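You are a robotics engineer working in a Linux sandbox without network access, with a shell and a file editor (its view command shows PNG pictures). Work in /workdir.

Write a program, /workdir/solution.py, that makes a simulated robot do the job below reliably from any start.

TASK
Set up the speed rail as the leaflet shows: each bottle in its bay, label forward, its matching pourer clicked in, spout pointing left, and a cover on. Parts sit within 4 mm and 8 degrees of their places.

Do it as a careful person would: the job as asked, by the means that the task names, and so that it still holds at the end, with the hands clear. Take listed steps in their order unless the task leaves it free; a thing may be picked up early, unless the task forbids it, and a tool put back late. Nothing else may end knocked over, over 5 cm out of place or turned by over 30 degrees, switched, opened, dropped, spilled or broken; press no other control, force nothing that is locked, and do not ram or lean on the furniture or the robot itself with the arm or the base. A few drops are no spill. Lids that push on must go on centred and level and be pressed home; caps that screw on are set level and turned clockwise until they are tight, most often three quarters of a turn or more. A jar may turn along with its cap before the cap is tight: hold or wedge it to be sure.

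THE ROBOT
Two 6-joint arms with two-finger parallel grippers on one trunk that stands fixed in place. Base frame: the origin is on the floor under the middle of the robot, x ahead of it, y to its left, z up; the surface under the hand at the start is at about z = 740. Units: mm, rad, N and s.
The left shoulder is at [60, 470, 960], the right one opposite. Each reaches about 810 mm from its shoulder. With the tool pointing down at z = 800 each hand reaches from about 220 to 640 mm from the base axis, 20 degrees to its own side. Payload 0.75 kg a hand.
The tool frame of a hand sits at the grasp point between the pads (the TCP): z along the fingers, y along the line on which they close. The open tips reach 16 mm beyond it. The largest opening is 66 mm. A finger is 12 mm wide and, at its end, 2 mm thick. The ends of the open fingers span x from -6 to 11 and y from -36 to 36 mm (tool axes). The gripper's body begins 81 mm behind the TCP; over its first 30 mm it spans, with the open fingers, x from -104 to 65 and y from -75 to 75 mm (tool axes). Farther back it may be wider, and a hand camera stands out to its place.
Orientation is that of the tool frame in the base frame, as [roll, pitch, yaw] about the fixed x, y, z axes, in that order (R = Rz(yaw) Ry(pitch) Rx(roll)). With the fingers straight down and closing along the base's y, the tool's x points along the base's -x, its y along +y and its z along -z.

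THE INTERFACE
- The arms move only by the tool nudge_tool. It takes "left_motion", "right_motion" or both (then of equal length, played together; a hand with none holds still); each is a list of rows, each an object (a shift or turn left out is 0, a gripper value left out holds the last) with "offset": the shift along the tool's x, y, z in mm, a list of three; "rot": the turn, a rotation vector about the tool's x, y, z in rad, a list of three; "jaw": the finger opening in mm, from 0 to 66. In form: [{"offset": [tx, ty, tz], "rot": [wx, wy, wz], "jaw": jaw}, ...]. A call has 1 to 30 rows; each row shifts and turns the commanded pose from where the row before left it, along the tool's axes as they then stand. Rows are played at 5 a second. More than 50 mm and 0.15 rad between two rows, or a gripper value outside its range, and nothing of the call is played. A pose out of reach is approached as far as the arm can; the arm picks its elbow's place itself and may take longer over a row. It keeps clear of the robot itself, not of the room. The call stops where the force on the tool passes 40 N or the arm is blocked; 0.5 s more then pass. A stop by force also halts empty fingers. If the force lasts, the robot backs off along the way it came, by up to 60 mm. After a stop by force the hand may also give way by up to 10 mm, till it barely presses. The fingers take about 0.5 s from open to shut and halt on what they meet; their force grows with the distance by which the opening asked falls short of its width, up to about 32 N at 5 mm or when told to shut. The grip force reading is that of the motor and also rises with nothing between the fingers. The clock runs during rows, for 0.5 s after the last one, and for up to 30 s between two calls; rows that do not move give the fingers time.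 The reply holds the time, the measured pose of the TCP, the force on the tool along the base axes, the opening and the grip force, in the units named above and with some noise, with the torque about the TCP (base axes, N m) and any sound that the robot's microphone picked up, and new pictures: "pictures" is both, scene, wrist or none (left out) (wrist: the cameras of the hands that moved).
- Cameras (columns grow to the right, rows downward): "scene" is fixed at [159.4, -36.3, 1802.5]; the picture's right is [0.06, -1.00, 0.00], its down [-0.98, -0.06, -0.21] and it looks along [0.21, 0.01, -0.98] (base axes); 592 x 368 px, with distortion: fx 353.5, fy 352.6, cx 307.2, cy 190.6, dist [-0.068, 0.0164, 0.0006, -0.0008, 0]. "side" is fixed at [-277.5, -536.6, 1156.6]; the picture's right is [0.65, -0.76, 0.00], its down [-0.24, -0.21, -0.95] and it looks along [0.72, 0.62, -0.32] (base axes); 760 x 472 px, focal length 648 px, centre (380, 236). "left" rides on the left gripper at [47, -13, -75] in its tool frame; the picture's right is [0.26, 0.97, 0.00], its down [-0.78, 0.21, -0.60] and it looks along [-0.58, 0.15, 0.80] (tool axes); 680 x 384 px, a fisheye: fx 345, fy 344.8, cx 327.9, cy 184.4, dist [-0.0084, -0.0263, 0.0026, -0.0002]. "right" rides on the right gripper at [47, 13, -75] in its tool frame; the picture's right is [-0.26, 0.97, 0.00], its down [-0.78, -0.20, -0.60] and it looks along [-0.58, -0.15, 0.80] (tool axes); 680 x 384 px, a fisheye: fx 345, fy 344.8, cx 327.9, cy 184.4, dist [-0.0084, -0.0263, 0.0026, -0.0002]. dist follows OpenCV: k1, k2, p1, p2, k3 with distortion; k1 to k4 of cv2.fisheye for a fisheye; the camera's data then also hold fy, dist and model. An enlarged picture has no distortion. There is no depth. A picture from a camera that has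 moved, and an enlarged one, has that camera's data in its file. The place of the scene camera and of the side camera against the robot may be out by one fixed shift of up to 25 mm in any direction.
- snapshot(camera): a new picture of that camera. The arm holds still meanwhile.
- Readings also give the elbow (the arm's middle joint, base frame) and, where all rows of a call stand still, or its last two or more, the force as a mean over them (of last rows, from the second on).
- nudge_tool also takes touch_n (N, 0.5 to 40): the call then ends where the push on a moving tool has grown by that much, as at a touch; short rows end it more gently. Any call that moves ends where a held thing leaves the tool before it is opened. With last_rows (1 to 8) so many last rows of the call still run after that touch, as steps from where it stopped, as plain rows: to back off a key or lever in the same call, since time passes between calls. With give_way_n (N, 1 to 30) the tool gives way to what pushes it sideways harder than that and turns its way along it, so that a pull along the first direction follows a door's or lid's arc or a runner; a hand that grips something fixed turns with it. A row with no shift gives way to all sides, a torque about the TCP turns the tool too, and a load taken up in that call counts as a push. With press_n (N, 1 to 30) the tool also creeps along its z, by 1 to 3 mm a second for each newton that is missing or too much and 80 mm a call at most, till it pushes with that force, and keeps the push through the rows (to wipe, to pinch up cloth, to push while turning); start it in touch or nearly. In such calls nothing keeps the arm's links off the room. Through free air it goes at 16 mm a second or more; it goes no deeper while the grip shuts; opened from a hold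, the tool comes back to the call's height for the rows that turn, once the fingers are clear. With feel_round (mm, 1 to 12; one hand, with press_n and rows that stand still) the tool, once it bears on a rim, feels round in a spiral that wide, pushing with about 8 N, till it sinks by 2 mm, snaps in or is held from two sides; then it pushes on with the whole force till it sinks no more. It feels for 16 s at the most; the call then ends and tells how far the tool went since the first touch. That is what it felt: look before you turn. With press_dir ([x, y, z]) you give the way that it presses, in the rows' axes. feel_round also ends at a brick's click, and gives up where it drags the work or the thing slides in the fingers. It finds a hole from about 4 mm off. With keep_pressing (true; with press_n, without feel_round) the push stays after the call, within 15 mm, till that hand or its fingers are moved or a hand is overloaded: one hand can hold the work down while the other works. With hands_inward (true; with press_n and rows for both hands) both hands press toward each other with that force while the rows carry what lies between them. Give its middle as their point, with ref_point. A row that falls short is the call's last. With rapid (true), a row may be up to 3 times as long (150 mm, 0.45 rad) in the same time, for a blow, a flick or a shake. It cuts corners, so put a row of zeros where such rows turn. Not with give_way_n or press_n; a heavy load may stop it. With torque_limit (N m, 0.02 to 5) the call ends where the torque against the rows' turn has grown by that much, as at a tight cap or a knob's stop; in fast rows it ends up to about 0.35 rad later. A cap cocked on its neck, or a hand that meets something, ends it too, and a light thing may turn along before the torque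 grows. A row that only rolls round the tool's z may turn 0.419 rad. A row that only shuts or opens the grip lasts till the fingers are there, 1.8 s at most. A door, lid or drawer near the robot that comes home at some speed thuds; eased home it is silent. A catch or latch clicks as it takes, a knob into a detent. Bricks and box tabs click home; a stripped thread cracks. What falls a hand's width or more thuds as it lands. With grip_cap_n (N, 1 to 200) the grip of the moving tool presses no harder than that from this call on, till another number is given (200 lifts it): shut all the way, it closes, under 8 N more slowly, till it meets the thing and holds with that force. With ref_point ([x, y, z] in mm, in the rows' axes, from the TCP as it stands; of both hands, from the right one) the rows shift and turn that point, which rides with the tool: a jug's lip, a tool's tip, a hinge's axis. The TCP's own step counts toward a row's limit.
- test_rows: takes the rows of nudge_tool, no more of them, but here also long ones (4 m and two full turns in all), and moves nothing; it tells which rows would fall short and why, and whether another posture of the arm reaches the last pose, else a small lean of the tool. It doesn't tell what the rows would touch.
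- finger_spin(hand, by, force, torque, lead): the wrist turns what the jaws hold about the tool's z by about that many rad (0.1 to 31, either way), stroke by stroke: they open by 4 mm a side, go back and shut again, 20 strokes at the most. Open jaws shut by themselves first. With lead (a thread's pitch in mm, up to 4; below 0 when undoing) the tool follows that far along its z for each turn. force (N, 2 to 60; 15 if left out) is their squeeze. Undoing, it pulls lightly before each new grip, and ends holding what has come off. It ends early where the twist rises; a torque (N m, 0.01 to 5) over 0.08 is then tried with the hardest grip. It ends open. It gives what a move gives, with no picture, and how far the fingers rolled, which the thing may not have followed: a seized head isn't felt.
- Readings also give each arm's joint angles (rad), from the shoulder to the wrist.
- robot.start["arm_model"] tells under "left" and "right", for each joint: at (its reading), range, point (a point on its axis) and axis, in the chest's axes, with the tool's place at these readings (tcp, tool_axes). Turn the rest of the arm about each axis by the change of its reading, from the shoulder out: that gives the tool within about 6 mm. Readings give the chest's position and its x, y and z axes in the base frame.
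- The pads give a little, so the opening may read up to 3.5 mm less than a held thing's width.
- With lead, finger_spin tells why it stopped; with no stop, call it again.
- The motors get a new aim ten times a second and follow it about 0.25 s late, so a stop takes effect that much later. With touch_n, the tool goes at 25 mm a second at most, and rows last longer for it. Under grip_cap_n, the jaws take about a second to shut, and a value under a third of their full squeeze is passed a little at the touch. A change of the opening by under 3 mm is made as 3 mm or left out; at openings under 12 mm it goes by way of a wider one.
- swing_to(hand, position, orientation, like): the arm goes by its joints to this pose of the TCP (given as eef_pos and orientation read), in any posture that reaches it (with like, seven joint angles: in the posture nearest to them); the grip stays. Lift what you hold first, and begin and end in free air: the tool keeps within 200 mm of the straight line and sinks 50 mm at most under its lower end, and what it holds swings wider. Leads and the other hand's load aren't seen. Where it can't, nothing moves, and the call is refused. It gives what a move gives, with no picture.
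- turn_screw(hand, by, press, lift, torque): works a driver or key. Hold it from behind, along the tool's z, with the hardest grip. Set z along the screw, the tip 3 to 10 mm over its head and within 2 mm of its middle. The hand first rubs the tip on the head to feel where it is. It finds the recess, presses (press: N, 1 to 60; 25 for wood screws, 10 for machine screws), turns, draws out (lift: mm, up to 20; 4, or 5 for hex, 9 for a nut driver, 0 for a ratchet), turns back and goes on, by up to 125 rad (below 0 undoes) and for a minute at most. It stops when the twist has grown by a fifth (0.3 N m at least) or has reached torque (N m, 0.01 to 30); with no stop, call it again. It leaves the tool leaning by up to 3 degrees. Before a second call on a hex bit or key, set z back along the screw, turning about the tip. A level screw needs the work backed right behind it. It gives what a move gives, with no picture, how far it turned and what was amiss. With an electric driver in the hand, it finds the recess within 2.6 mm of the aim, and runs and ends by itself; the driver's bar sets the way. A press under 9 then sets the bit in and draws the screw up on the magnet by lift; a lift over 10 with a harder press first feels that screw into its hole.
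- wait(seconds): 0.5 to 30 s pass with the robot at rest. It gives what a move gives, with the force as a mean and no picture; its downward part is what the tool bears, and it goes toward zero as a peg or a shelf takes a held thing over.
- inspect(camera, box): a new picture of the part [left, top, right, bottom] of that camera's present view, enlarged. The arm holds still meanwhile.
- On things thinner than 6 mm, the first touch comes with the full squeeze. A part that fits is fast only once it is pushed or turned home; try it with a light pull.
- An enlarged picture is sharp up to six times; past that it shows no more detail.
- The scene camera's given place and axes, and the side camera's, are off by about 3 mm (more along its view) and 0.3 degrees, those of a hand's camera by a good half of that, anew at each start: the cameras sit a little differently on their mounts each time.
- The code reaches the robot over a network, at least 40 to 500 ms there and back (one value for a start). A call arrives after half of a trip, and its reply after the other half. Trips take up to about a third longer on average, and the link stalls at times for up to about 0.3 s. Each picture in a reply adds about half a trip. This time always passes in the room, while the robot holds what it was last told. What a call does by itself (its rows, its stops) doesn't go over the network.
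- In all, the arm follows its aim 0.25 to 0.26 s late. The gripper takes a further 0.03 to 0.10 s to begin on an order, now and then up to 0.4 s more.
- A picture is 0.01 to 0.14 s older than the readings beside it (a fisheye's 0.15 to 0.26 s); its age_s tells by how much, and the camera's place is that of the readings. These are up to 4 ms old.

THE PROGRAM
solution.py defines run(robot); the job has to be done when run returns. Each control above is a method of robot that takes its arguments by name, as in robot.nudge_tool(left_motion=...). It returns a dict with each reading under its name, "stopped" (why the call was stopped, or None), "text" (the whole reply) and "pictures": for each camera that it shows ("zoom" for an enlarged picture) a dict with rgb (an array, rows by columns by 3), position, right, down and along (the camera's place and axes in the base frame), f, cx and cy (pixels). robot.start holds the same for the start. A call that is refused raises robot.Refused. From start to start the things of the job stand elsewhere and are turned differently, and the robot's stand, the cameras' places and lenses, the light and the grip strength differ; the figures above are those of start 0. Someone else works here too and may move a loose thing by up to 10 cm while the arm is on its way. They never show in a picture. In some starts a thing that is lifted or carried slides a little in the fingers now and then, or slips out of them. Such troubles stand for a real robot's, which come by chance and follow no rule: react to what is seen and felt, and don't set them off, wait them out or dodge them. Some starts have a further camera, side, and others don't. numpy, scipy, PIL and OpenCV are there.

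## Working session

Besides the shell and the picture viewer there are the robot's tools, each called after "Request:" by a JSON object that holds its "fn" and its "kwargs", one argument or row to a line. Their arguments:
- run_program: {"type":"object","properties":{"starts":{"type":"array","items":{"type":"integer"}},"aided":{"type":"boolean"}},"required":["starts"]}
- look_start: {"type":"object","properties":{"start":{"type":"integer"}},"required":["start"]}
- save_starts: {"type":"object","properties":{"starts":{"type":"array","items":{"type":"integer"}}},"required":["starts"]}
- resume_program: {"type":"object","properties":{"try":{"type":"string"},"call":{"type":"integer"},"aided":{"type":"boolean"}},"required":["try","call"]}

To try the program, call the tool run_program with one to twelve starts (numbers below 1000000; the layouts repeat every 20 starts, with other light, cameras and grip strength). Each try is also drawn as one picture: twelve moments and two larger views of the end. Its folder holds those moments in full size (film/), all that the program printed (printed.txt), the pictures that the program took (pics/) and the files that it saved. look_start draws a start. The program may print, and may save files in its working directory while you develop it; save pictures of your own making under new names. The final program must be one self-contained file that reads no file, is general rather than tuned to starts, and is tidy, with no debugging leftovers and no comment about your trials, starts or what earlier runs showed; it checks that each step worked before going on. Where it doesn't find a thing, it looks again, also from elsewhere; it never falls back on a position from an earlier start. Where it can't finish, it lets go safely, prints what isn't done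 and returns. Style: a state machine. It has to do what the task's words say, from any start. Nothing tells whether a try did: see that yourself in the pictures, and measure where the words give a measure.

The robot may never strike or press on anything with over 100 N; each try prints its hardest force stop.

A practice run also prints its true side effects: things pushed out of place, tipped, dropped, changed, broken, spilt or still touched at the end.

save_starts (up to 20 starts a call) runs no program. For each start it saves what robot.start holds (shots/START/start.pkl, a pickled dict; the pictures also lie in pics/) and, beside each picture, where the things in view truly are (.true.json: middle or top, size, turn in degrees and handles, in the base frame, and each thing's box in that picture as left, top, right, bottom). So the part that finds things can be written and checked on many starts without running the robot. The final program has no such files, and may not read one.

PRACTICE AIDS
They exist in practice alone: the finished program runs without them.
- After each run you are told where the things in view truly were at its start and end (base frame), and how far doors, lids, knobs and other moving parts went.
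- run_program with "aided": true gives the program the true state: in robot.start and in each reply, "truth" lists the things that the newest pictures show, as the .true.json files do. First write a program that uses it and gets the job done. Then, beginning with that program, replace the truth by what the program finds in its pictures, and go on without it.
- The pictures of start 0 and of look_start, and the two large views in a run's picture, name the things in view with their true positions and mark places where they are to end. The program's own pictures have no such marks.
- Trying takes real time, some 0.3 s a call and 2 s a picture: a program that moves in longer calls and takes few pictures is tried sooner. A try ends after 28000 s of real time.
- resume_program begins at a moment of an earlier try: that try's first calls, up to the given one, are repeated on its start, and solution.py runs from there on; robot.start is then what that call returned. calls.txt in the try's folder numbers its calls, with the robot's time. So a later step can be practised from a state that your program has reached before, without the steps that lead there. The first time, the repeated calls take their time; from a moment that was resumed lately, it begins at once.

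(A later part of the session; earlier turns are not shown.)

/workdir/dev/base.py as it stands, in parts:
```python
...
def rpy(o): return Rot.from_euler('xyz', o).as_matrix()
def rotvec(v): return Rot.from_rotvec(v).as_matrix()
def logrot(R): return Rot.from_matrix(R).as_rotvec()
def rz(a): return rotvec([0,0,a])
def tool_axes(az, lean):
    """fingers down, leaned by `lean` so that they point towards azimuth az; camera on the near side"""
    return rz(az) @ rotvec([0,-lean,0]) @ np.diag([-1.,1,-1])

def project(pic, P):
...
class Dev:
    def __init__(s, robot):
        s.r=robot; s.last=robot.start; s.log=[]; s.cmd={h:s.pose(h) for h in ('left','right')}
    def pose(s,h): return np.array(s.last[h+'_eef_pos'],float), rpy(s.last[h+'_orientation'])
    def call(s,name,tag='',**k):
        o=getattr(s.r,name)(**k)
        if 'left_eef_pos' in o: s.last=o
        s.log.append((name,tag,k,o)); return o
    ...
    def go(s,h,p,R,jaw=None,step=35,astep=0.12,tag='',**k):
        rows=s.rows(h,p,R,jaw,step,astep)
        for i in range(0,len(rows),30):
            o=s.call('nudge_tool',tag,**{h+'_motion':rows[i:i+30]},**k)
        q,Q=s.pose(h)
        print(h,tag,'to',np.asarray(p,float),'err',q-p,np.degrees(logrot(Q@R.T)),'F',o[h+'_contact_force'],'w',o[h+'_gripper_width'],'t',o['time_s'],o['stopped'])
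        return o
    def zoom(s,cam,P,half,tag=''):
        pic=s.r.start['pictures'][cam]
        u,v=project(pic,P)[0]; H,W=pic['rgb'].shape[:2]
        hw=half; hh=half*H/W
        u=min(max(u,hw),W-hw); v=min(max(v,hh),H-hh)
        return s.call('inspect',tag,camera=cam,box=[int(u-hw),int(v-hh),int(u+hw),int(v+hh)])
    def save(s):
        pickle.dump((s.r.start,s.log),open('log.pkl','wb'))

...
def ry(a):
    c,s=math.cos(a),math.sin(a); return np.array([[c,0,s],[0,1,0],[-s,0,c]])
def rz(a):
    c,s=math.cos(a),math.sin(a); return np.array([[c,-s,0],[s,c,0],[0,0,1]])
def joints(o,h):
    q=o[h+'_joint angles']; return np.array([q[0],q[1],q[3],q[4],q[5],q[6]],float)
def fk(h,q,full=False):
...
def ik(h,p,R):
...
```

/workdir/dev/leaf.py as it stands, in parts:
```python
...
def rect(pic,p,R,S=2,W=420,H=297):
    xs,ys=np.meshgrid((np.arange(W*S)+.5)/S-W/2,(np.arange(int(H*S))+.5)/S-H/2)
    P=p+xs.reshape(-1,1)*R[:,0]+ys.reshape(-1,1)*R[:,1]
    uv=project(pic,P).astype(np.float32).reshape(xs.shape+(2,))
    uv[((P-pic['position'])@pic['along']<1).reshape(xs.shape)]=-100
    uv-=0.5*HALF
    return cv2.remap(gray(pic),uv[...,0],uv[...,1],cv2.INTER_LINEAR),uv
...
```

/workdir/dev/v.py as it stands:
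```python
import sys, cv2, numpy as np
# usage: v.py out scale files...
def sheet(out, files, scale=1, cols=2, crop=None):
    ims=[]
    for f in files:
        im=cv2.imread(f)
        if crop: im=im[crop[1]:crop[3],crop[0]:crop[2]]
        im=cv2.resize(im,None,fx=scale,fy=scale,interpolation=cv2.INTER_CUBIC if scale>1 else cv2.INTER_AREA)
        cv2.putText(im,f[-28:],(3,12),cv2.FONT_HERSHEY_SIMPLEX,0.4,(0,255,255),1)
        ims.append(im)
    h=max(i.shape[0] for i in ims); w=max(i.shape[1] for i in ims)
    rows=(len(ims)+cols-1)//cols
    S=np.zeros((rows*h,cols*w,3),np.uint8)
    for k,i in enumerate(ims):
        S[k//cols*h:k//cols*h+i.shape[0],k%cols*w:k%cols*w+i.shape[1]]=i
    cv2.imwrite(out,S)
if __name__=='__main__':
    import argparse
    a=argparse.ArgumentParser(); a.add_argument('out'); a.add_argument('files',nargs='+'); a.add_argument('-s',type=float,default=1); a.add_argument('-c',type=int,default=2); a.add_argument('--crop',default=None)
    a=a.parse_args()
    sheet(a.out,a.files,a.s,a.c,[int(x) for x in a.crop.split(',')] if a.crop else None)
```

View /workdir/dev/leafT.png

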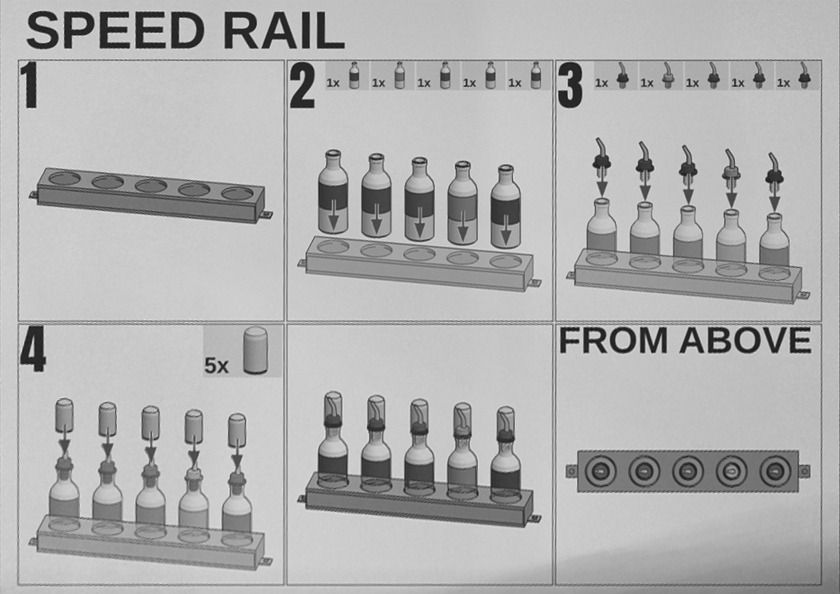

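```bash
cd /workdir; cat > dev/pnp.py <<'E'
import sys; sys.path.insert(0,'/workdir/dev')
from leaf import *
T=cv2.imread('/workdir/dev/leafT.png',0); S=2
sift=cv2.SIFT_create(contrastThreshold=0.02); kT,dT=sift.detectAndCompute(T,None)
def hp(im):
    im=im.astype(np.float32); m=cv2.GaussianBlur(im,(0,0),8); return (cv2.GaussianBlur(im,(0,0),1)-m)/(m+10)
Th=hp(T)
pts=cv2.goodFeaturesToTrack(Th,250,0.03,14,blockSize=9).reshape(-1,2).astype(int)
def to3(uv): return np.c_[(uv[:,0]+.5)/S-210,(uv[:,1]+.5)/S-297/2,np.zeros(len(uv))]
def solve(pic,p,R,X,uv):
    def res(x): return (project(pic,p+x[:3]+X@(rotvec(x[3:])@R).T)-uv).ravel()
    r=least_squares(res,np.zeros(6),loss='cauchy',f_scale=0.5,x_scale=[1,1,1,.003,.003,.003])
    e=np.hypot(*r.fun.reshape(-1,2).T)
    return p+r.x[:3],rotvec(r.x[3:])@R,e
def leafpose(pic,p,R):
    """pose of the leaflet in the picture's own (reported) frame"""
    im,uv=rect(pic,p,R,W=620,H=497)
    k,d=sift.detectAndCompute(im,None)
    if d is None or len(k)<10: return None
    m=[a for a,b in cv2.BFMatcher().knnMatch(d,dT,k=2) if a.distance<.8*b.distance]
    if len(m)<10: return None
    a=np.array([k[x.queryIdx].pt for x in m]); b=np.array([kT[x.trainIdx].pt for x in m])
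    H,inl=cv2.findHomography(b,a,cv2.RANSAC,3); 
    if H is None or inl.sum()<10: return None
    inl=inl.ravel()>0; a=a[inl]; b=b[inl]
    U=np.stack([map_coordinates(uv[...,i],[a[:,1],a[:,0]],order=1) for i in (0,1)],-1)+.5
    p,R,e=solve(pic,p,R,to3(b),U)
    for it in range(2):
        im,uv=rect(pic,p,R); ih=hp(im); A=[];B=[]
        for x,y in pts:
            if x<22 or y<22 or x>T.shape[1]-23 or y>T.shape[0]-23: continue
            if im[y-20:y+21,x-20:x+21].min()==0: continue
            c=cv2.matchTemplate(ih[y-20:y+21,x-20:x+21],Th[y-14:y+15,x-14:x+15],cv2.TM_CCOEFF_NORMED)
            j,i=np.unravel_index(c.argmax(),c.shape)
            if c.max()<.8 or i in(0,12) or j in (0,12): continue
            dx=(c[j,i-1]-c[j,i+1])/2/(c[j,i-1]+c[j,i+1]-2*c[j,i]); dy=(c[j-1,i]-c[j+1,i])/2/(c[j-1,i]+c[j+1,i]-2*c[j,i])
            A.append((x+i-6+dx,y+j-6+dy)); B.append((x,y))
        if len(A)<15: return None
        a=np.array(A); U=np.stack([map_coordinates(uv[...,i],[a[:,1],a[:,0]],order=1) for i in (0,1)],-1)+.5
        p,R,e=solve(pic,p,R,to3(np.array(B)),U)
    return p,R,len(e),np.median(e)
def leafR(yaw): return rz(yaw)@ry(math.radians(30))@np.array([[0,-1,0],[0,0,-1],[1,0,0.]]).T
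if __name__=='__main__':
  for run,p0 in zip(sys.argv[1::2],sys.argv[2::2]):
    st,log=pickle.load(open(f'runs/{run}/log.pkl','rb'))
    pic=[o for n,t,k,o in log if t=='leaf'][0]['pictures']['zoom']
    pL,RL,n,e=leafpose(pic,np.array(eval(p0),float),leafR(0)); print('scene',pL,np.degrees(logrot(RL@leafR(0).T)),n,e)
    out=[]
    for i,(n,t,k,o) in enumerate(log):
        if t=='cal': last=o
        if t=='calz':
            h=k['camera']; z=o['pictures']['zoom']; r=leafpose(z,pL,RL)
            if r is None: print('fail'); continue
            p,R,n,e=r
            D=RL@R.T; tp=np.array(last[h+'_eef_pos']); tR=rpy(last[h+'_orientation'])
            P=pL+D@(tp-p)
            if len(out)%4==0: print(h,joints(last,h),'dp',P-tp,'dR tool',np.degrees(tR.T@logrot(D)),n,round(e,2))
            out.append(dict(h=h,q=joints(last,h),p=tp,R=tR,P=P,Q=D@tR,n=n,e=e,F=last[h+'_contact_force']))
    pickle.dump(out,open(f'dev/cal_{run}.pkl','wb'))
E
time python3 dev/pnp.py 004_start0 612,94,882 004_start4 750,60,882
```

```text
scene [611.8   94.35 882.8 ] [-0.    0.08 -7.27] 240 0.04924373158389928
left [ 0.46 -0.23  2.16  0.06  0.96  0.03] dp [-8.71  6.05  7.55] dR tool [1.18 0.61 2.69] 172 0.11
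left [ 1.2   0.16  1.58 -0.3   1.1   1.12] dp [-6.67  8.8   9.  ] dR tool [0.24 1.42 2.67] 192 0.1
left [ 0.85 -0.5   2.4  -0.36  0.71  0.55] dp [-8.2   8.31  6.8 ] dR tool [0.48 0.99 2.4 ] 220 0.11
left [ 1.14 -0.19  1.98 -0.24  1.28  1.1 ] dp [-7.96  8.42  7.76] dR tool [0.34 1.6  2.98] 179 0.12
left [ 0.69  0.25  1.54 -0.2   1.22  0.33] dp [-9.09  7.77  6.59] dR tool [1.21 0.92 2.96] 166 0.11
left [ 0.94  0.23  1.51 -0.23  1.12  0.94] dp [-6.99  8.99  7.66] dR tool [0.34 1.41 2.79] 176 0.11
left [ 1.22  0.08  1.76 -0.35  1.12  1.34] dp [-6.65  9.31  8.26] dR tool [-0.11  1.49  2.74] 213 0.11
right [ 1.29  0.73  0.74 -0.58  1.52  1.46] dp [-13.27  11.77   5.58] dR tool [-1.69  1.47 -0.79] 186 0.09
right [ 0.87  0.46  1.12 -0.09  1.29  0.26] dp [-11.66  11.56   8.91] dR tool [-1.99 -1.12 -0.48] 195 0.1
right [0.83 0.29 1.41 0.07 1.4  0.15] dp [-11.35  12.67   8.84] dR tool [-2.01 -1.37 -0.69] 183 0.13
right [ 0.81  0.27  1.38 -0.12  1.45  0.47] dp [-12.11  12.59   7.77] dR tool [-2.27 -0.68 -0.69] 109 0.06
right [ 1.23  0.54  1.13 -0.17  1.38  1.41] dp [-14.04  13.07   7.05] dR tool [-1.97  1.29 -0.61] 130 0.09
right [ 0.96 -0.25  2.3  -0.48  0.36  0.94] dp [-12.58  11.04  11.28] dR tool [-1.42 -0.57  0.53] 221 0.1
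right [ 1.2   0.34  1.55 -0.8   0.95  1.27] dp [-14.22  10.83   5.71] dR tool [-1.71  0.82  0.03] 209 0.1
scene [753.86  -7.25 881.72] [-0.14  0.13 -0.3 ] 174 0.043665796246965
left [ 0.46 -0.23  2.15  0.06  0.97  0.02] dp [  0.41 -14.42   9.24] dR tool [ 0.24 -1.24  0.61] 197 0.05
left [ 1.2   0.17  1.59 -0.3   1.09  1.12] dp [ -2.63 -16.23   9.32] dR tool [ 0.92 -0.36  0.59] 238 0.04
left [ 0.86 -0.49  2.4  -0.37  0.71  0.56] dp [ -2.28 -15.54   9.58] dR tool [ 0.51 -1.    0.51] 236 0.05
left [ 1.13 -0.18  1.99 -0.24  1.27  1.09] dp [ -2.4  -16.95   8.16] dR tool [ 0.96 -0.38  0.66] 168 0.05
left [ 0.68  0.26  1.54 -0.19  1.22  0.33] dp [ -0.42 -15.52   8.14] dR tool [ 0.53 -1.08  0.62] 194 0.05
left [ 0.94  0.24  1.51 -0.23  1.12  0.93] dp [ -1.55 -15.67   8.67] dR tool [ 0.87 -0.57  0.6 ] 194 0.05
left [ 1.22  0.08  1.75 -0.35  1.11  1.34] dp [ -2.71 -16.76   8.69] dR tool [ 0.91 -0.13  0.58] 207 0.05
right [ 1.29  0.72  0.74 -0.57  1.52  1.46] dp [ 4.58 -8.02 11.33] dR tool [ 0.87 -4.69  1.47] 200 0.08
right [ 0.87  0.46  1.13 -0.08  1.28  0.26] dp [ 7.55 -9.02  5.57] dR tool [ 4.65 -0.44  0.38] 189 0.09
right [0.82 0.29 1.41 0.07 1.41 0.15] dp [  9.32 -11.73   4.39] dR tool [5.19 0.2  0.99] 143 0.1
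right [ 0.81  0.26  1.38 -0.12  1.46  0.47] dp [ 10.22 -10.87   7.7 ] dR tool [ 4.92 -1.76  1.2 ] 184 0.08
right [ 1.24  0.56  1.1  -0.17  1.41  1.42] dp [  8.26 -10.3    5.62] dR tool [ 1.7  -4.7   0.96] 187 0.08
right [ 0.96 -0.25  2.3  -0.48  0.36  0.95] dp [ 4.63 -4.65  8.14] dR tool [ 1.02 -0.5  -2.52] 221 0.08
right [ 1.2   0.34  1.56 -0.8   0.94  1.28] dp [ 4.83 -2.32 13.26] dR tool [ 1.1  -3.54 -1.01] 212 0.09
real	0m47.013s
user	1m22.223s
sys	0m5.670s
```

```bash
cd /workdir; cat > dev/fit1.py <<'E'
import sys; sys.path.insert(0,'/workdir/dev')
from base import *
for run in sys.argv[1:]:
  D=pickle.load(open(f'dev/cal_{run}.pkl','rb'))
  for h in ('left','right'):
    E=[d for d in D if d['h']==h]
    Jw=[];Jv=[];w=[];v=[];Rs=[]
    for d in E:
        p,R,P,A=fk(h,d['q'],True)
        Jw.append(A.T); Jv.append(np.cross(A,p-P).T); w.append(logrot(d['Q']@d['R'].T)); v.append(d['P']-d['p']); Rs.append(R)
    Jw,Jv,w,v,Rs=map(np.array,(Jw,Jv,w,v,Rs))
    print(run,h,len(E),'fk err',np.abs([fk(h,d['q'])[0]-d['p'] for d in E]).max())
    x=np.linalg.lstsq(Jw.reshape(-1,6),w.ravel(),rcond=1e-6)[0]; r=np.degrees(Jw@x-w)
    print('  rot: offsets',np.degrees(x),'rms',r.std(0),'max',np.abs(r).max())
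    A=np.concatenate([Jv,np.tile(np.eye(3),(len(E),1,1)),Rs],2)
    x=np.linalg.lstsq(A.reshape(-1,12),v.ravel(),rcond=1e-7)[0]; r=A@x-v
    print('  pos: offsets',np.degrees(x[:6]),x[6:],'rms',r.std(0),'max',np.abs(r).max(),'raw std',v.std(0))
    if h=='right' or 1:
        dq=np.array([np.linalg.solve(np.vstack([a,b]),np.r_[c-v.mean(0)*1,e]) for a,b,c,e in zip(Jv,Jw,v,w)])
        if run.endswith('4') and h=='right':
            for d,a,b in zip(E,w,v): print(d['q'],np.degrees(a),b,d['F'])
E
python3 dev/fit1.py 004_start0 004_start4
```

```text
004_start0 left 27 fk err 0.7380410927569301
  rot: offsets [-0.09 -0.04 -0.04  1.58  0.59 -3.59] rms [0.11 0.05 0.03] max 0.2175091040284732
  pos: offsets [-0.36 -0.16 -0.05  0.94  0.72 -0.  ] [-7.23  8.21  6.71 -1.57 -1.76 -0.06] rms [0.24 0.18 0.53] max 1.3339520094009352 raw std [1.24 1.31 0.6 ]
004_start0 right 27 fk err 0.7781828691950068
  rot: offsets [-0.27 -0.11 -0.11  1.73 -1.44 -1.27] rms [0.05 0.06 0.04] max 0.13393436364097347
  pos: offsets [-0.5   0.3  -0.62  1.57 -1.28 -0.  ] [-14.56   6.19   6.87   0.59   0.39  -0.63] rms [0.2  0.11 0.24] max 0.591408125372709 raw std [1.52 1.24 1.86]
004_start4 left 27 fk err 0.5941036070319115
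  rot: offsets [-0.32 -0.15 -0.15  0.28 -0.87 -1.07] rms [0.1  0.1  0.05] max 0.4488156469248053
  pos: offsets [-0.19  0.13 -0.29  0.32 -0.85  0.  ] [ -2.65 -12.91   4.9    0.39  -0.19  -2.99] rms [0.18 0.2  0.28] max 0.7567366577773011 raw std [1.54 1.19 0.83]
004_start4 right 27 fk err 0.8357824572871664
  rot: offsets [ 1.1   0.22  0.22 -5.09  0.51  2.98] rms [0.08 0.12 0.08] max 0.2554677105891228
  pos: offsets [ 1.54  0.78 -0.51 -4.45  0.74  0.  ] [ 6.09 -9.16  7.23 -1.23 -0.63 -1.37] rms [0.19 0.2  0.55] max 1.2231389569551148 raw std [2.49 3.23 3.48]
[ 0.69  0.01  1.92  0.34  0.51 -0.35] [-2.99 -0.66  0.79] [ 1.79 -5.19  2.86] [-5.0, -5.0, -0.2]
[ 1.29  0.72  0.74 -0.57  1.52  1.46] [-0.63 -4.49 -2.1 ] [ 4.58 -8.02 11.33] [-3.5, -14.6, -3.8]
[ 1.12  0.4   1.49 -0.76  0.94  1.24] [-0.82 -3.74  0.15] [ 4.53 -2.43 13.19] [5.8, 11.2, -1.3]
[ 0.69  0.37  1.35  0.05  1.11 -0.19] [-3.82 -1.95 -0.92] [ 6.51 -9.14  4.41] [-9.2, -6.4, -2.0]
[ 0.69  0.38  1.32  0.05  1.13 -0.19] [-3.81 -1.97 -1.02] [ 6.66 -9.05  4.4 ] [0.7, -0.2, 2.9]
[ 0.87  0.46  1.13 -0.08  1.28  0.26] [-3.28 -2.9  -1.66] [ 7.55 -9.02  5.57] [-8.0, -9.7, -2.9]
[1.2  0.35 1.4  0.01 1.2  1.03] [-2.66 -3.67 -0.9 ] [  8.56 -10.7    3.45] [4.9, 12.5, 1.6]
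[ 1.24  0.64  0.94 -0.7   1.44  1.15] [-0.48 -4.72 -1.32] [ 4.27 -5.44 14.36] [-4.3, -14.2, -3.0]
[0.82 0.3  1.41 0.06 1.4  0.15] [-4.25 -3.02 -1.04] [  9.46 -11.61   4.39] [8.3, 8.0, 0.2]
[0.82 0.29 1.41 0.07 1.41 0.15] [-4.24 -2.97 -1.08] [  9.32 -11.73   4.39] [4.7, 6.2, 2.6]
[ 0.92  0.52  1.13 -0.02  1.38  0.19] [-3.63 -3.28 -1.46] [  8.06 -10.27   4.88] [-7.1, -9.3, -2.9]
[1.05 0.17 1.65 0.01 1.26 0.87] [-3.35 -3.59 -0.61] [ 10.75 -11.82   5.51] [6.6, 9.5, 1.2]
[ 1.31  0.12  1.86 -0.81  0.75  1.24] [-0.23 -3.21  0.56] [ 4.12 -2.53 11.71] [2.1, 8.1, -1.3]
[ 0.81  0.26  1.38 -0.12  1.46  0.47] [-3.83 -3.43 -1.51] [ 10.22 -10.87   7.7 ] [-6.2, -7.3, -2.8]
[ 0.81  0.27  1.34 -0.12  1.48  0.46] [-3.79 -3.32 -1.55] [  9.78 -10.64   7.73] [0.2, 1.1, 2.7]
[ 1.16  0.15  1.71 -0.1   1.02  1.03] [-2.36 -3.43 -0.35] [ 9.05 -9.31  5.87] [3.8, 10.4, 0.2]
[ 0.94  0.38  1.31 -0.26  1.24  0.8 ] [-2.71 -3.5  -1.22] [ 8.44 -8.58  8.5 ] [-5.3, -9.0, -2.6]
[ 1.24  0.56  1.1  -0.17  1.41  1.42] [-2.22 -4.33 -1.48] [  8.26 -10.3    5.62] [-5.0, -12.0, -2.6]
[ 1.05 -0.05  2.06 -0.7   0.81  1.19] [-1.19 -3.33  0.35] [ 8.6  -3.67 13.29] [4.6, 8.2, 0.0]
[ 1.05 -0.07  2.06 -0.7   0.81  1.17] [-1.22 -3.33  0.45] [ 8.67 -4.08 13.68] [0.0, 0.8, 4.1]
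[ 0.97 -0.14  1.94 -0.05  1.26  0.51] [-3.42 -3.57 -0.72] [ 12.6  -12.18   6.93] [0.6, 1.0, -4.5]
[ 0.96 -0.25  2.3  -0.48  0.36  0.95] [-1.82 -1.83  0.98] [ 4.63 -4.65  8.14] [2.3, 3.9, 1.1]
[ 1.11 -0.27  2.15 -0.11  0.72  0.39] [-2.25 -2.62  0.04] [ 8.22 -8.29  6.73] [-1.1, -2.0, -4.3]
[ 0.97  0.11  1.78 -0.08  1.02  0.72] [-3.01 -3.1  -0.28] [  9.39 -10.13   5.94] [-4.9, -6.4, -1.9]
[ 0.97  0.11  1.76 -0.07  1.04  0.72] [-3.01 -3.03 -0.37] [  9.46 -10.19   6.58] [0.8, 2.0, 3.5]
[ 1.2   0.34  1.56 -0.8   0.94  1.28] [-0.47 -3.81  0.21] [ 4.83 -2.32 13.26] [-3.3, -8.7, -0.3]
[ 0.75  0.05  1.74  0.1   1.31 -0.  ] [-4.41 -2.63 -0.71] [ 10.23 -13.01   4.86] [4.2, 5.4, -2.4]
```

```bash
cd /workdir; cat > dev/fit2.py <<'E'
import sys; sys.path.insert(0,'/workdir/dev')
from base import *
from scipy.optimize import least_squares
C=np.array([450,0,800.])
def gtorque(h,q,load=0):
    p,R,P,A=fk(h,q,True)
    M=[(0.8,(P[1]+P[2])/2+[0,0,0],1),(0.33,P[2]+(P[3]-P[2])*.35,2),(0.41,P[2]+(P[3]-P[2])*.85,3),(0.115,P[4]+R[:,2]*35,4),(0.7,p+R@[-25,0,-95],5),(load,p,5)]
    return np.array([sum(np.cross(c-P[j],[0,0,-9.81*m])@A[j] for m,c,k in M if k>=j) for j in range(6)])/1000
for run in sys.argv[1:]:
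  D=pickle.load(open(f'dev/cal_{run}.pkl','rb'))
  for mode in ('plain','sag'):
    def res(x,show=False):
        W=rotvec(x[3:6]); out=[]
        for d in D:
            y=x[6:30] if d['h']=='left' else x[30:54]
            t=d.setdefault('t',gtorque(d['h'],d['q']))
            p,R,P,A=fk(d['h'],d['q'],True); J=np.vstack([np.cross(A,p-P).T,A.T])
            q=d['q']+np.linalg.lstsq(np.vstack([J*np.r_[1,1,1,200,200,200][:,None],np.eye(6)*100]),np.r_[d['p']-p,200*logrot(d['R']@R.T),np.zeros(6)],rcond=None)[0]
            p,R=fk(d['h'],q+y[:6]+(y[12:18]*t+y[18:24]*np.tanh(t/0.05))*(mode=='sag'))
            p=p+R@y[6:9]; R=R@rotvec(y[9:12])
            out.append(np.r_[(C+x[:3]+W@(p-C)-d['P'])/.3,logrot(W@R@d['Q'].T)/.001])
        out=np.array(out)
        if show: return out
        s=np.r_[[.01]*3,[.07]*3,[2]*3,[.004]*3,[.01]*6,[.01]*6]
        return np.r_[out.ravel(),x[:3]/20,x[3:6]/.006,x[6:30]/s,x[30:]/s]
    r=least_squares(res,np.zeros(54),x_scale='jac',max_nfev=8); x=r.x; o=res(x,True)
    print(run,mode,'world',x[:3],np.degrees(x[3:6]),'rms',o.std(0)*np.r_[[.3]*3,[.0573]*3])
    for y in (x[6:30],x[30:]): print('   ',np.degrees(y[:6]),y[6:9],np.degrees(y[9:12]),np.degrees(y[12:18]),np.degrees(y[18:24]))
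E
time python3 dev/fit2.py 004_start0 004_start4
cat > dev/e3.py <<'E'
def run(robot):
    d=Dev(robot)
    d.go('right',[200,-620,1100],tool_axes(0.0,0.0))
    cam=robot.start['pictures']['scene']['position']
    p=np.array([330,0,1080.])
    for tag,R in (('y',tool_axes(-0.7,math.pi/2)@rz(math.pi/2)),('x',tool_axes(-0.7,math.pi/2)),('y2',tool_axes(-0.7,math.pi/2)@rz(-math.pi/2))):
        for jaw in (66,30):
            d.go('left',p,R,jaw=jaw); d.call('wait',seconds=1)
            d.zoom('scene',p-R[:,2]*80,62,tag)
            d.zoom('side',p-R[:,2]*80,125,tag+'s')
    d.go('left',p,tool_axes(-0.7,0.5))
    d.save()
E
sed -i "s/        print(h,tag,'to'/        s.say(h,tag,'to'/" dev/base.py
python3 - <<'E'
s=open('/workdir/dev/base.py').read()
s=s.replace("    def pose(s,h)","    def say(s,*a): print(*a,file=s.f,flush=True)\n    def pose(s,h)").replace("s.r=robot;","s.f=open('out.txt','w'); s.r=robot;")
open('/workdir/dev/base.py','w').write(s)
E
cat dev/base.py dev/e3.py > solution.py
```

```text
004_start0 plain world [-1.51  1.44  1.16] [ 0.02  0.02 -0.15] rms [2.07 1.16 1.26 0.66 0.53 1.1 ]
    [ 0.13 -0.05  0.07  0.    0.17 -0.4 ] [ 0.83  0.69 -1.62] [0.1  0.17 0.4 ] [-0. -0.  0. -0. -0.  0.] [-0.  0.  0.  0.  0. -0.]
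    [ 0.24 -0.14 -0.16  0.32 -0.23 -0.05] [ 0.58  2.09 -1.33] [-0.26 -0.03 -0.05] [0. 0. 0. 0. 0. 0.] [0. 0. 0. 0. 0. 0.]
004_start0 sag world [-1.45  1.28  1.  ] [ 0.01  0.02 -0.14] rms [2.09 1.13 1.7  0.64 0.43 1.12]
    [ 0.13 -0.06  0.05  0.    0.14 -0.39] [ 0.71  0.64 -1.55] [0.1  0.15 0.39] [-0.   -0.01  0.01  0.04  0.32  1.95] [ 0.   -0.06  0.05  0.01  0.13  0.23]
    [ 0.23 -0.1  -0.1   0.29 -0.16 -0.07] [ 0.72  1.93 -1.06] [-0.22  0.   -0.07] [ 0.   -0.01 -0.03  0.6  -0.48  0.17] [ 0.   -0.1  -0.1   0.18 -0.16  0.02]
004_start4 plain world [ 0.37 -1.61  1.09] [-0.01 -0.09  0.05] rms [3.25 3.57 2.06 1.24 1.2  0.59]
    [ 0.19 -0.12 -0.19  0.06 -0.25 -0.08] [-0.9  -2.01 -0.89] [ 0.06 -0.07  0.08] [-0.  0. -0.  0.  0.  0.] [ 0.  0.  0.  0. -0.  0.]
    [-0.15 -0.07 -0.04 -0.63  0.1  -0.01] [-0.91 -1.26 -0.8 ] [ 0.49 -0.24 -0.01] [0. 0. 0. 0. 0. 0.] [0. 0. 0. 0. 0. 0.]
004_start4 sag world [ 0.26 -1.43  0.83] [-0.   -0.08  0.05] rms [3.44 3.42 1.74 1.37 1.09 0.55]
    [ 0.17 -0.07 -0.13  0.06 -0.17 -0.09] [-0.63 -1.83 -0.66] [ 0.03 -0.02  0.09] [-0.   -0.01 -0.03  0.06 -0.44  0.55] [ 0.   -0.07 -0.13  0.02 -0.16  0.06]
    [-0.13 -0.05 -0.03 -0.55  0.09  0.01] [-0.73 -1.14 -0.67] [ 0.45 -0.19  0.01] [-0.   -0.01 -0.01 -1.2   0.3  -0.94] [ 0.   -0.05 -0.03 -0.34  0.09 -0.12]
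real	1m13.360s
user	1m15.668s
sys	0m0.054s
```

Request:
{"fn": "run_program", "kwargs": {
  "starts": [0]
}}

```text
start 0: the program ran to its end; ended at 38 s after 26 calls; force stops 0; side effects: none; picture: runs/005_start0/film.png
truly, at the start (base frame, mm): gin batch bottle middle [605.0, -235.0, 820.0], turned -22.0 degrees; dust cover middle [318.0, 90.0, 771.0], turned 146.0 degrees; rum batch bottle middle [412.0, 362.0, 820.0], turned 23.0 degrees; dust cover middle [365.0, 7.0, 771.0], turned 121.0 degrees; lime batch bottle middle [356.0, -255.0, 820.0], turned -109.0 degrees; dust cover middle [250.0, -121.0, 771.0], turned 132.0 degrees; syrup batch bottle middle [514.0, 360.0, 820.0], turned -89.0 degrees; dust cover middle [228.0, -62.0, 771.0], turned -92.0 degrees; berry batch bottle middle [285.0, 402.0, 820.0], turned 71.0 degrees; dust cover middle [271.0, -252.0, 771.0], turned -16.0 degrees; blue pourer middle [220.0, 125.0, 789.0], turned -60.0 degrees; red pourer middle [221.0, 21.0, 789.0], turned -140.0 degrees; green pourer middle [219.0, 229.0, 789.0], turned -15.0 degrees; yellow pourer middle [220.0, 177.0, 789.0], turned -90.0 degrees; purple pourer middle [220.0, 73.0, 789.0], turned -110.0 degrees; pourer block middle [220.0, 125.0, 756.0], turned -90.0 degrees
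truly, at the end (base frame, mm): gin batch bottle middle [605.0, -235.0, 820.0], turned -22.0 degrees; dust cover middle [318.0, 90.0, 771.0], turned 146.0 degrees; rum batch bottle middle [412.0, 362.0, 820.0], turned 23.0 degrees; dust cover middle [365.0, 7.0, 771.0], turned 121.0 degrees; lime batch bottle middle [356.0, -255.0, 820.0], turned -109.0 degrees; dust cover middle [250.0, -121.0, 771.0], turned 132.0 degrees; syrup batch bottle middle [514.0, 360.0, 820.0], turned -89.0 degrees; dust cover middle [228.0, -62.0, 771.0], turned -92.0 degrees; berry batch bottle middle [285.0, 402.0, 820.0], turned 71.0 degrees; dust cover middle [271.0, -252.0, 771.0], turned -16.0 degrees; blue pourer middle [220.0, 125.0, 789.0], turned -60.0 degrees; red pourer middle [221.0, 21.0, 789.0], turned -140.0 degrees; green pourer middle [219.0, 229.0, 789.0], turned -15.0 degrees; yellow pourer middle [220.0, 177.0, 789.0], turned -90.0 degrees; purple pourer middle [220.0, 73.0, 789.0], turned -110.0 degrees; pourer block middle [220.0, 125.0, 756.0], turned -90.0 degrees
```

```bash
cd /workdir; python3 - <<'E'
s=open('dev/fit2.py').read()
s=s.replace("r=least_squares(res,np.zeros(54),x_scale='jac',max_nfev=8); x=r.x; o=res(x,True)","""x=np.zeros(54)
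    for it in range(2):
        r0=res(x); J=np.array([(res(x+e*1e-5)-r0)/1e-5 for e in np.eye(54)]).T; x=x-np.linalg.lstsq(J,r0,rcond=None)[0]
    o=res(x,True)""")
open('dev/fit2.py','w').write(s)
E
export OMP_NUM_THREADS=1; python3 dev/fit2.py 004_start0 004_start4; python3 dev/v.py dev/a.png runs/005_start0/pics/*zoom.png -c 4 -s 0.62; cat runs/005_start0/out.txt
```

```text
004_start0 plain world [-12.52   3.95   4.96] [-0.12  0.35 -0.45] rms [0.22 0.16 0.27 0.04 0.05 0.03]
    [-0.99 -0.33 -0.08  1.21  0.72 -3.93] [-1.65 -1.24 -0.3 ] [0.07 0.07 0.01] [ 0.  0.  0. -0.  0.  0.] [-0.  0. -0. -0.  0.  0.]
    [-0.08  0.03 -0.46  1.52 -1.38 -1.47] [ 0.68 -0.26 -0.21] [-0.17 -0.11 -0.  ] [-0.  0. -0.  0.  0.  0.] [ 0. -0.  0. -0.  0.  0.]
004_start0 sag world [-12.51   3.77   5.29] [-0.14  0.35 -0.47] rms [0.21 0.16 0.25 0.04 0.05 0.02]
    [-1.   -0.18 -0.04  1.19  0.72 -3.92] [-1.58 -1.27 -0.21] [0.07 0.08 0.01] [-0.    0.01  0.01  0.03 -0.02 -0.01] [ 0.   -0.18 -0.04 -0.    0.    0.05]
    [-0.08  0.03 -0.14  1.51 -1.46 -1.48] [ 0.53 -0.19 -0.05] [-0.2  -0.16 -0.  ] [-0.   -0.   -0.04  0.18  0.1   0.03] [-0.    0.03 -0.14 -0.01  0.06 -0.06]
004_start4 plain world [ 2.89 -7.98  8.6 ] [-0.31 -0.28  0.51] rms [0.23 0.22 0.31 0.04 0.07 0.05]
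    [ 0.44  0.48 -0.34  0.41 -0.96 -0.89] [ 0.03 -1.43 -2.79] [-0.2  -0.03  0.  ] [-0. -0.  0.  0.  0. -0.] [ 0.  0.  0. -0.  0.  0.]
    [ 1.11  0.78 -0.37 -4.57  0.59  3.34] [-1.31  0.04  0.05] [ 0.23 -0.06  0.01] [0. 0. 0. 0. 0. 0.] [ 0.  0.  0.  0.  0. -0.]
004_start4 sag world [ 2.94 -8.1   9.11] [-0.32 -0.31  0.5 ] rms [0.23 0.22 0.3  0.04 0.07 0.04]
    [ 0.43  0.23 -0.33  0.44 -0.98 -0.89] [ 0.06 -1.31 -2.56] [-0.22 -0.02  0.  ] [ 0.    0.01  0.09 -0.07  0.09 -0.  ] [ 0.    0.23 -0.33  0.02 -0.03  0.1 ]
    [ 1.11  0.43 -0.26 -4.58  0.93  3.35] [-1.45  0.14  0.15] [ 0.19 -0.1   0.01] [ 0.   -0.01  0.04  0.13 -0.06 -0.02] [ 0.    0.43 -0.26  0.01 -0.33 -0.04]
right  to [ 200. -620. 1100.] err [-0.4  1.9 -4.1] [ 1.29 -0.23 -0.03] F [-2.7, 3.4, -4.1] w 65.9 t 3.9 None
left  to [ 330.    0. 1080.] err [-0.5 -2.3 -5.1] [ 0.51 -0.19  0.24] F [1.3, -8.0, -3.4] w 65.9 t 9.2 None
left  to [ 330.    0. 1080.] err [-0.7 -2.5 -5.6] [ 0.79 -0.13 -0.1 ] F [3.0, -8.2, -3.4] w 30.0 t 12.9 None
left  to [ 330.    0. 1080.] err [-0.1 -1.4 -5.3] [ 0.87 -0.25 -0.11] F [1.1, -3.2, -2.8] w 65.9 t 19.0 None
left  to [ 330.    0. 1080.] err [-0.4 -1.4 -4.8] [ 0.39  0.03 -0.23] F [1.9, -4.6, -0.9] w 30.0 t 22.8 None
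left  to [ 330.    0. 1080.] err [-1.  -0.1 -7. ] [ 43.51 -35.16   0.07] F [0.5, 0.4, -3.8] w 65.9 t 27.3 None
left  to [ 330.    0. 1080.] err [-0.7  0.1 -6.1] [ 43.37 -34.96   0.17] F [-0.7, 0.7, -3.3] w 30.0 t 31.0 None
left  to [ 330.    0. 1080.] err [-0.1 -0.1  2.2] [ 42.08 -34.79   0.19] F [-1.4, 14.6, -4.1] w 30.0 t 37.5 None
```

View /workdir/dev/a.png

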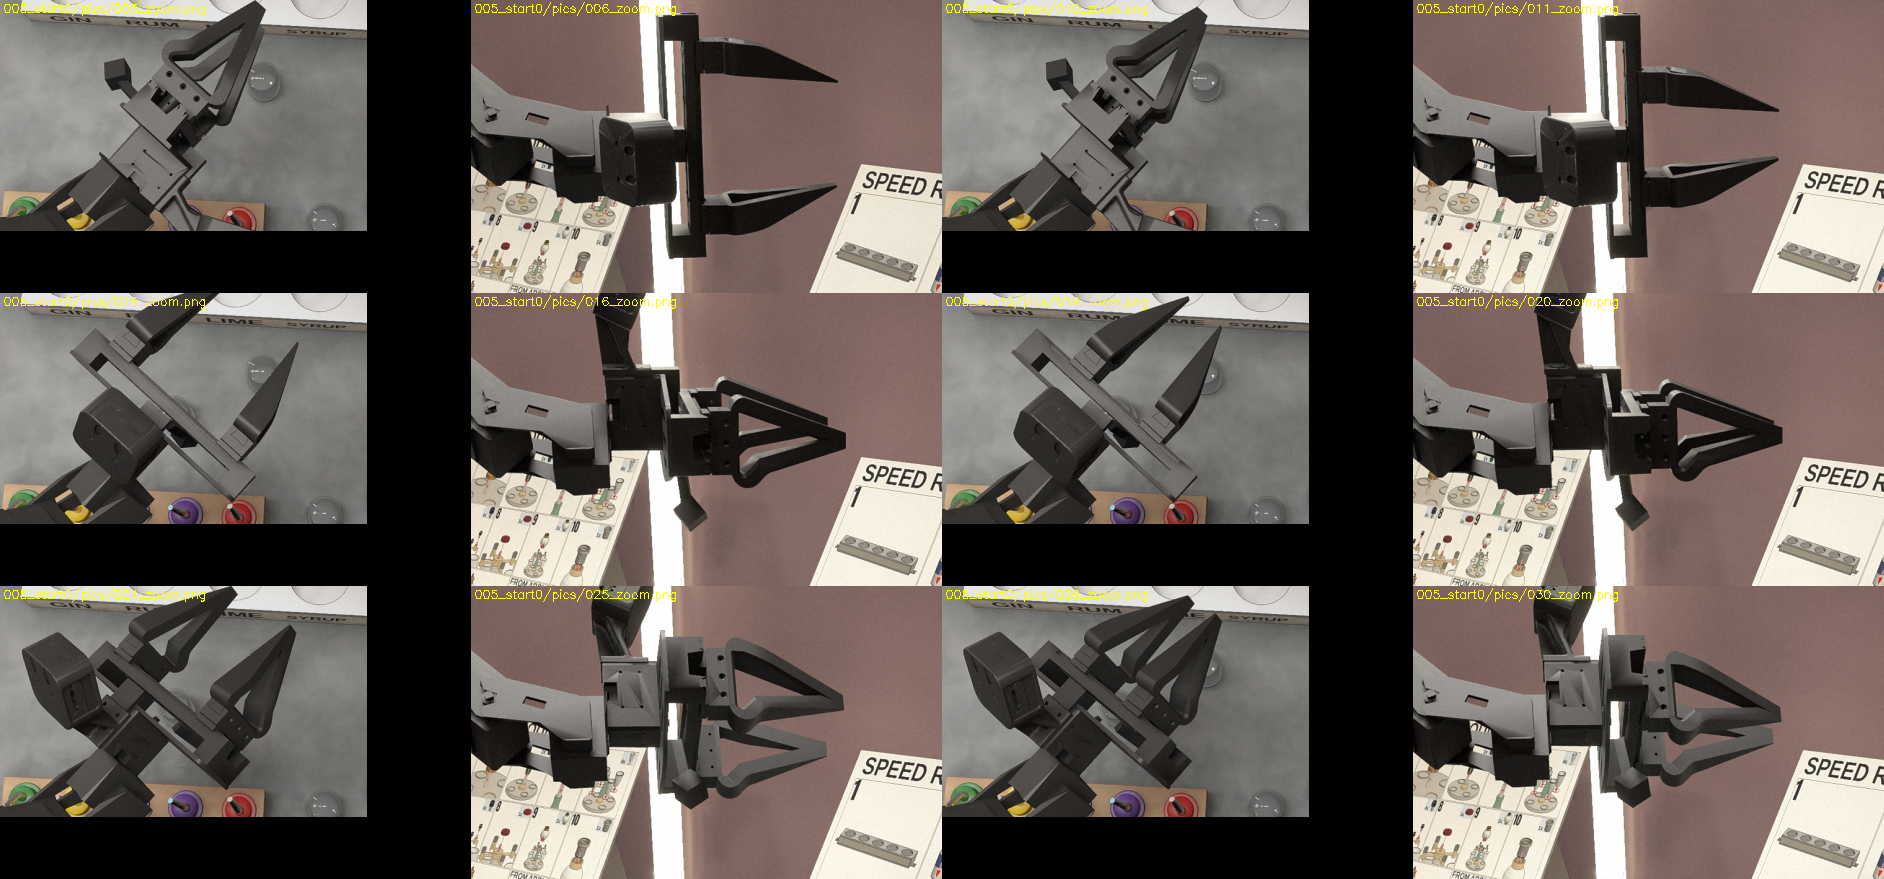

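```bash
cd /workdir; cat > dev/t.py <<'E'
import sys; sys.path.insert(0,'dev')
from base import *
st,log=pickle.load(open('runs/005_start0/log.pkl','rb'))
C=np.array([450,0,800.]); sh=np.array([-12.52,3.95,4.96]); W=rotvec(np.radians([-0.12,0.35,-0.45])); off=np.radians([-0.99,-0.33,-0.08,1.21,0.72,-3.93])
ims=[]
for n,t,k,o in log:
    if n=='wait': last=o
    if t in('x','y'):
        if t=='y' and last['left_gripper_width']<40: continue
        p,R=fk('left',joints(last,'left')+off); p=C+sh+W@(p-C); R=W@R
        S=4; zs,us=np.meshgrid(np.arange(-170,30,1/S),np.arange(-115,85,1/S))
        pic=o['pictures']['zoom']
        up=R[:,1]*np.sign(R[2,1])*34 if t=='y' else R[:,0]*3
        P=p+up+zs.reshape(-1,1)*R[:,2]+us.reshape(-1,1)*(R[:,0] if t=='y' else R[:,1])
        uv=project(pic,P).astype(np.float32).reshape(zs.shape+(2,))-.5
        im=cv2.remap(pic['rgb'],uv[...,0],uv[...,1],cv2.INTER_CUBIC); im=np.clip(im*1.8,0,255).astype(np.uint8)
        for z in range(-160,30,20): cv2.line(im,((z+170)*S,0),((z+170)*S,800),(255,255,0) if z else (255,0,0),1); cv2.putText(im,str(z),((z+170)*S,12),0,.4,(0,255,255))
        for z in range(-100,85,20): cv2.line(im,(0,(z+115)*S),(800,(z+115)*S),(255,255,0) if z else (255,0,0),1); cv2.putText(im,str(z),(0,(z+115)*S),0,.4,(0,255,255))
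        ims.append(im)
cv2.imwrite('dev/a.png',np.hstack([ims[0],ims[2]])[...,::-1])
E
python3 dev/t.py
```

```text
(no output)
```

View /workdir/dev/a.png

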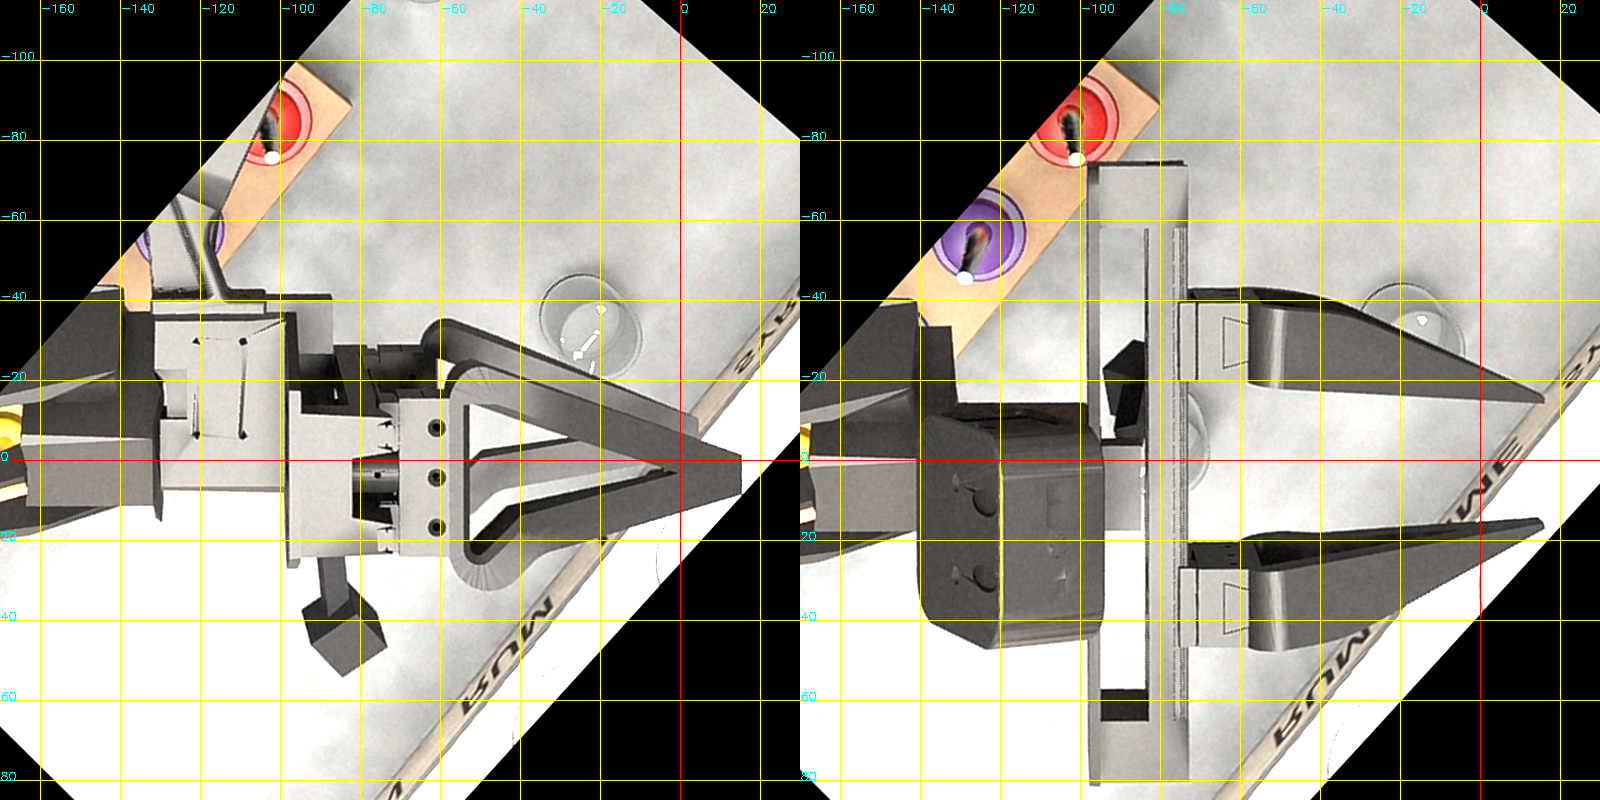

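```bash
cd /workdir; cat > dev/t.py <<'E'
import sys; sys.path.insert(0,'dev')
from base import *
import matplotlib; matplotlib.use('Agg'); import matplotlib.pyplot as plt
fig,ax=plt.subplots(4,6,figsize=(18,10))
for ri,r in enumerate(('004_start0','004_start4')):
  st,log=pickle.load(open(f'runs/{r}/log.pkl','rb'))
  for hi,h in enumerate(('left','right')):
    p=np.array(st[h+'_eef_pos']); R=rpy(st[h+'_orientation']); X=[];Y=[]; qm=joints(st,h)
    for n,t,k,o in log:
        if h+'_motion' in k:
            Q=[]
            for row in k[h+'_motion']:
                p=p+R@row['offset']; R=R@rotvec(row['rot']); Q.append(ik(h,p,R))
            q=Q[-1]; q0=Q[-2] if len(Q)>1 else qm
            qm=joints(o,h)
            if q is None or q0 is None: continue
            X.append(q-q0); Y.append(q-qm)
    X=np.degrees(X);Y=np.degrees(Y)
    for j in range(6): ax[ri*2+hi,j].plot(X[:,j],Y[:,j],'.'); ax[ri*2+hi,j].grid(); ax[ri*2+hi,j].set_title(f'{r} {h} {j}')
plt.tight_layout(); plt.savefig('dev/a.png',dpi=80)
E
python3 dev/t.py
```

```text
Traceback (most recent call last):
  File "/workdir/dev/t.py", line 3, in <module>
    import matplotlib; matplotlib.use('Agg'); import matplotlib.pyplot as plt
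    ^^^^^^^^^^^^^^^^^
ModuleNotFoundError: No module named 'matplotlib'
```

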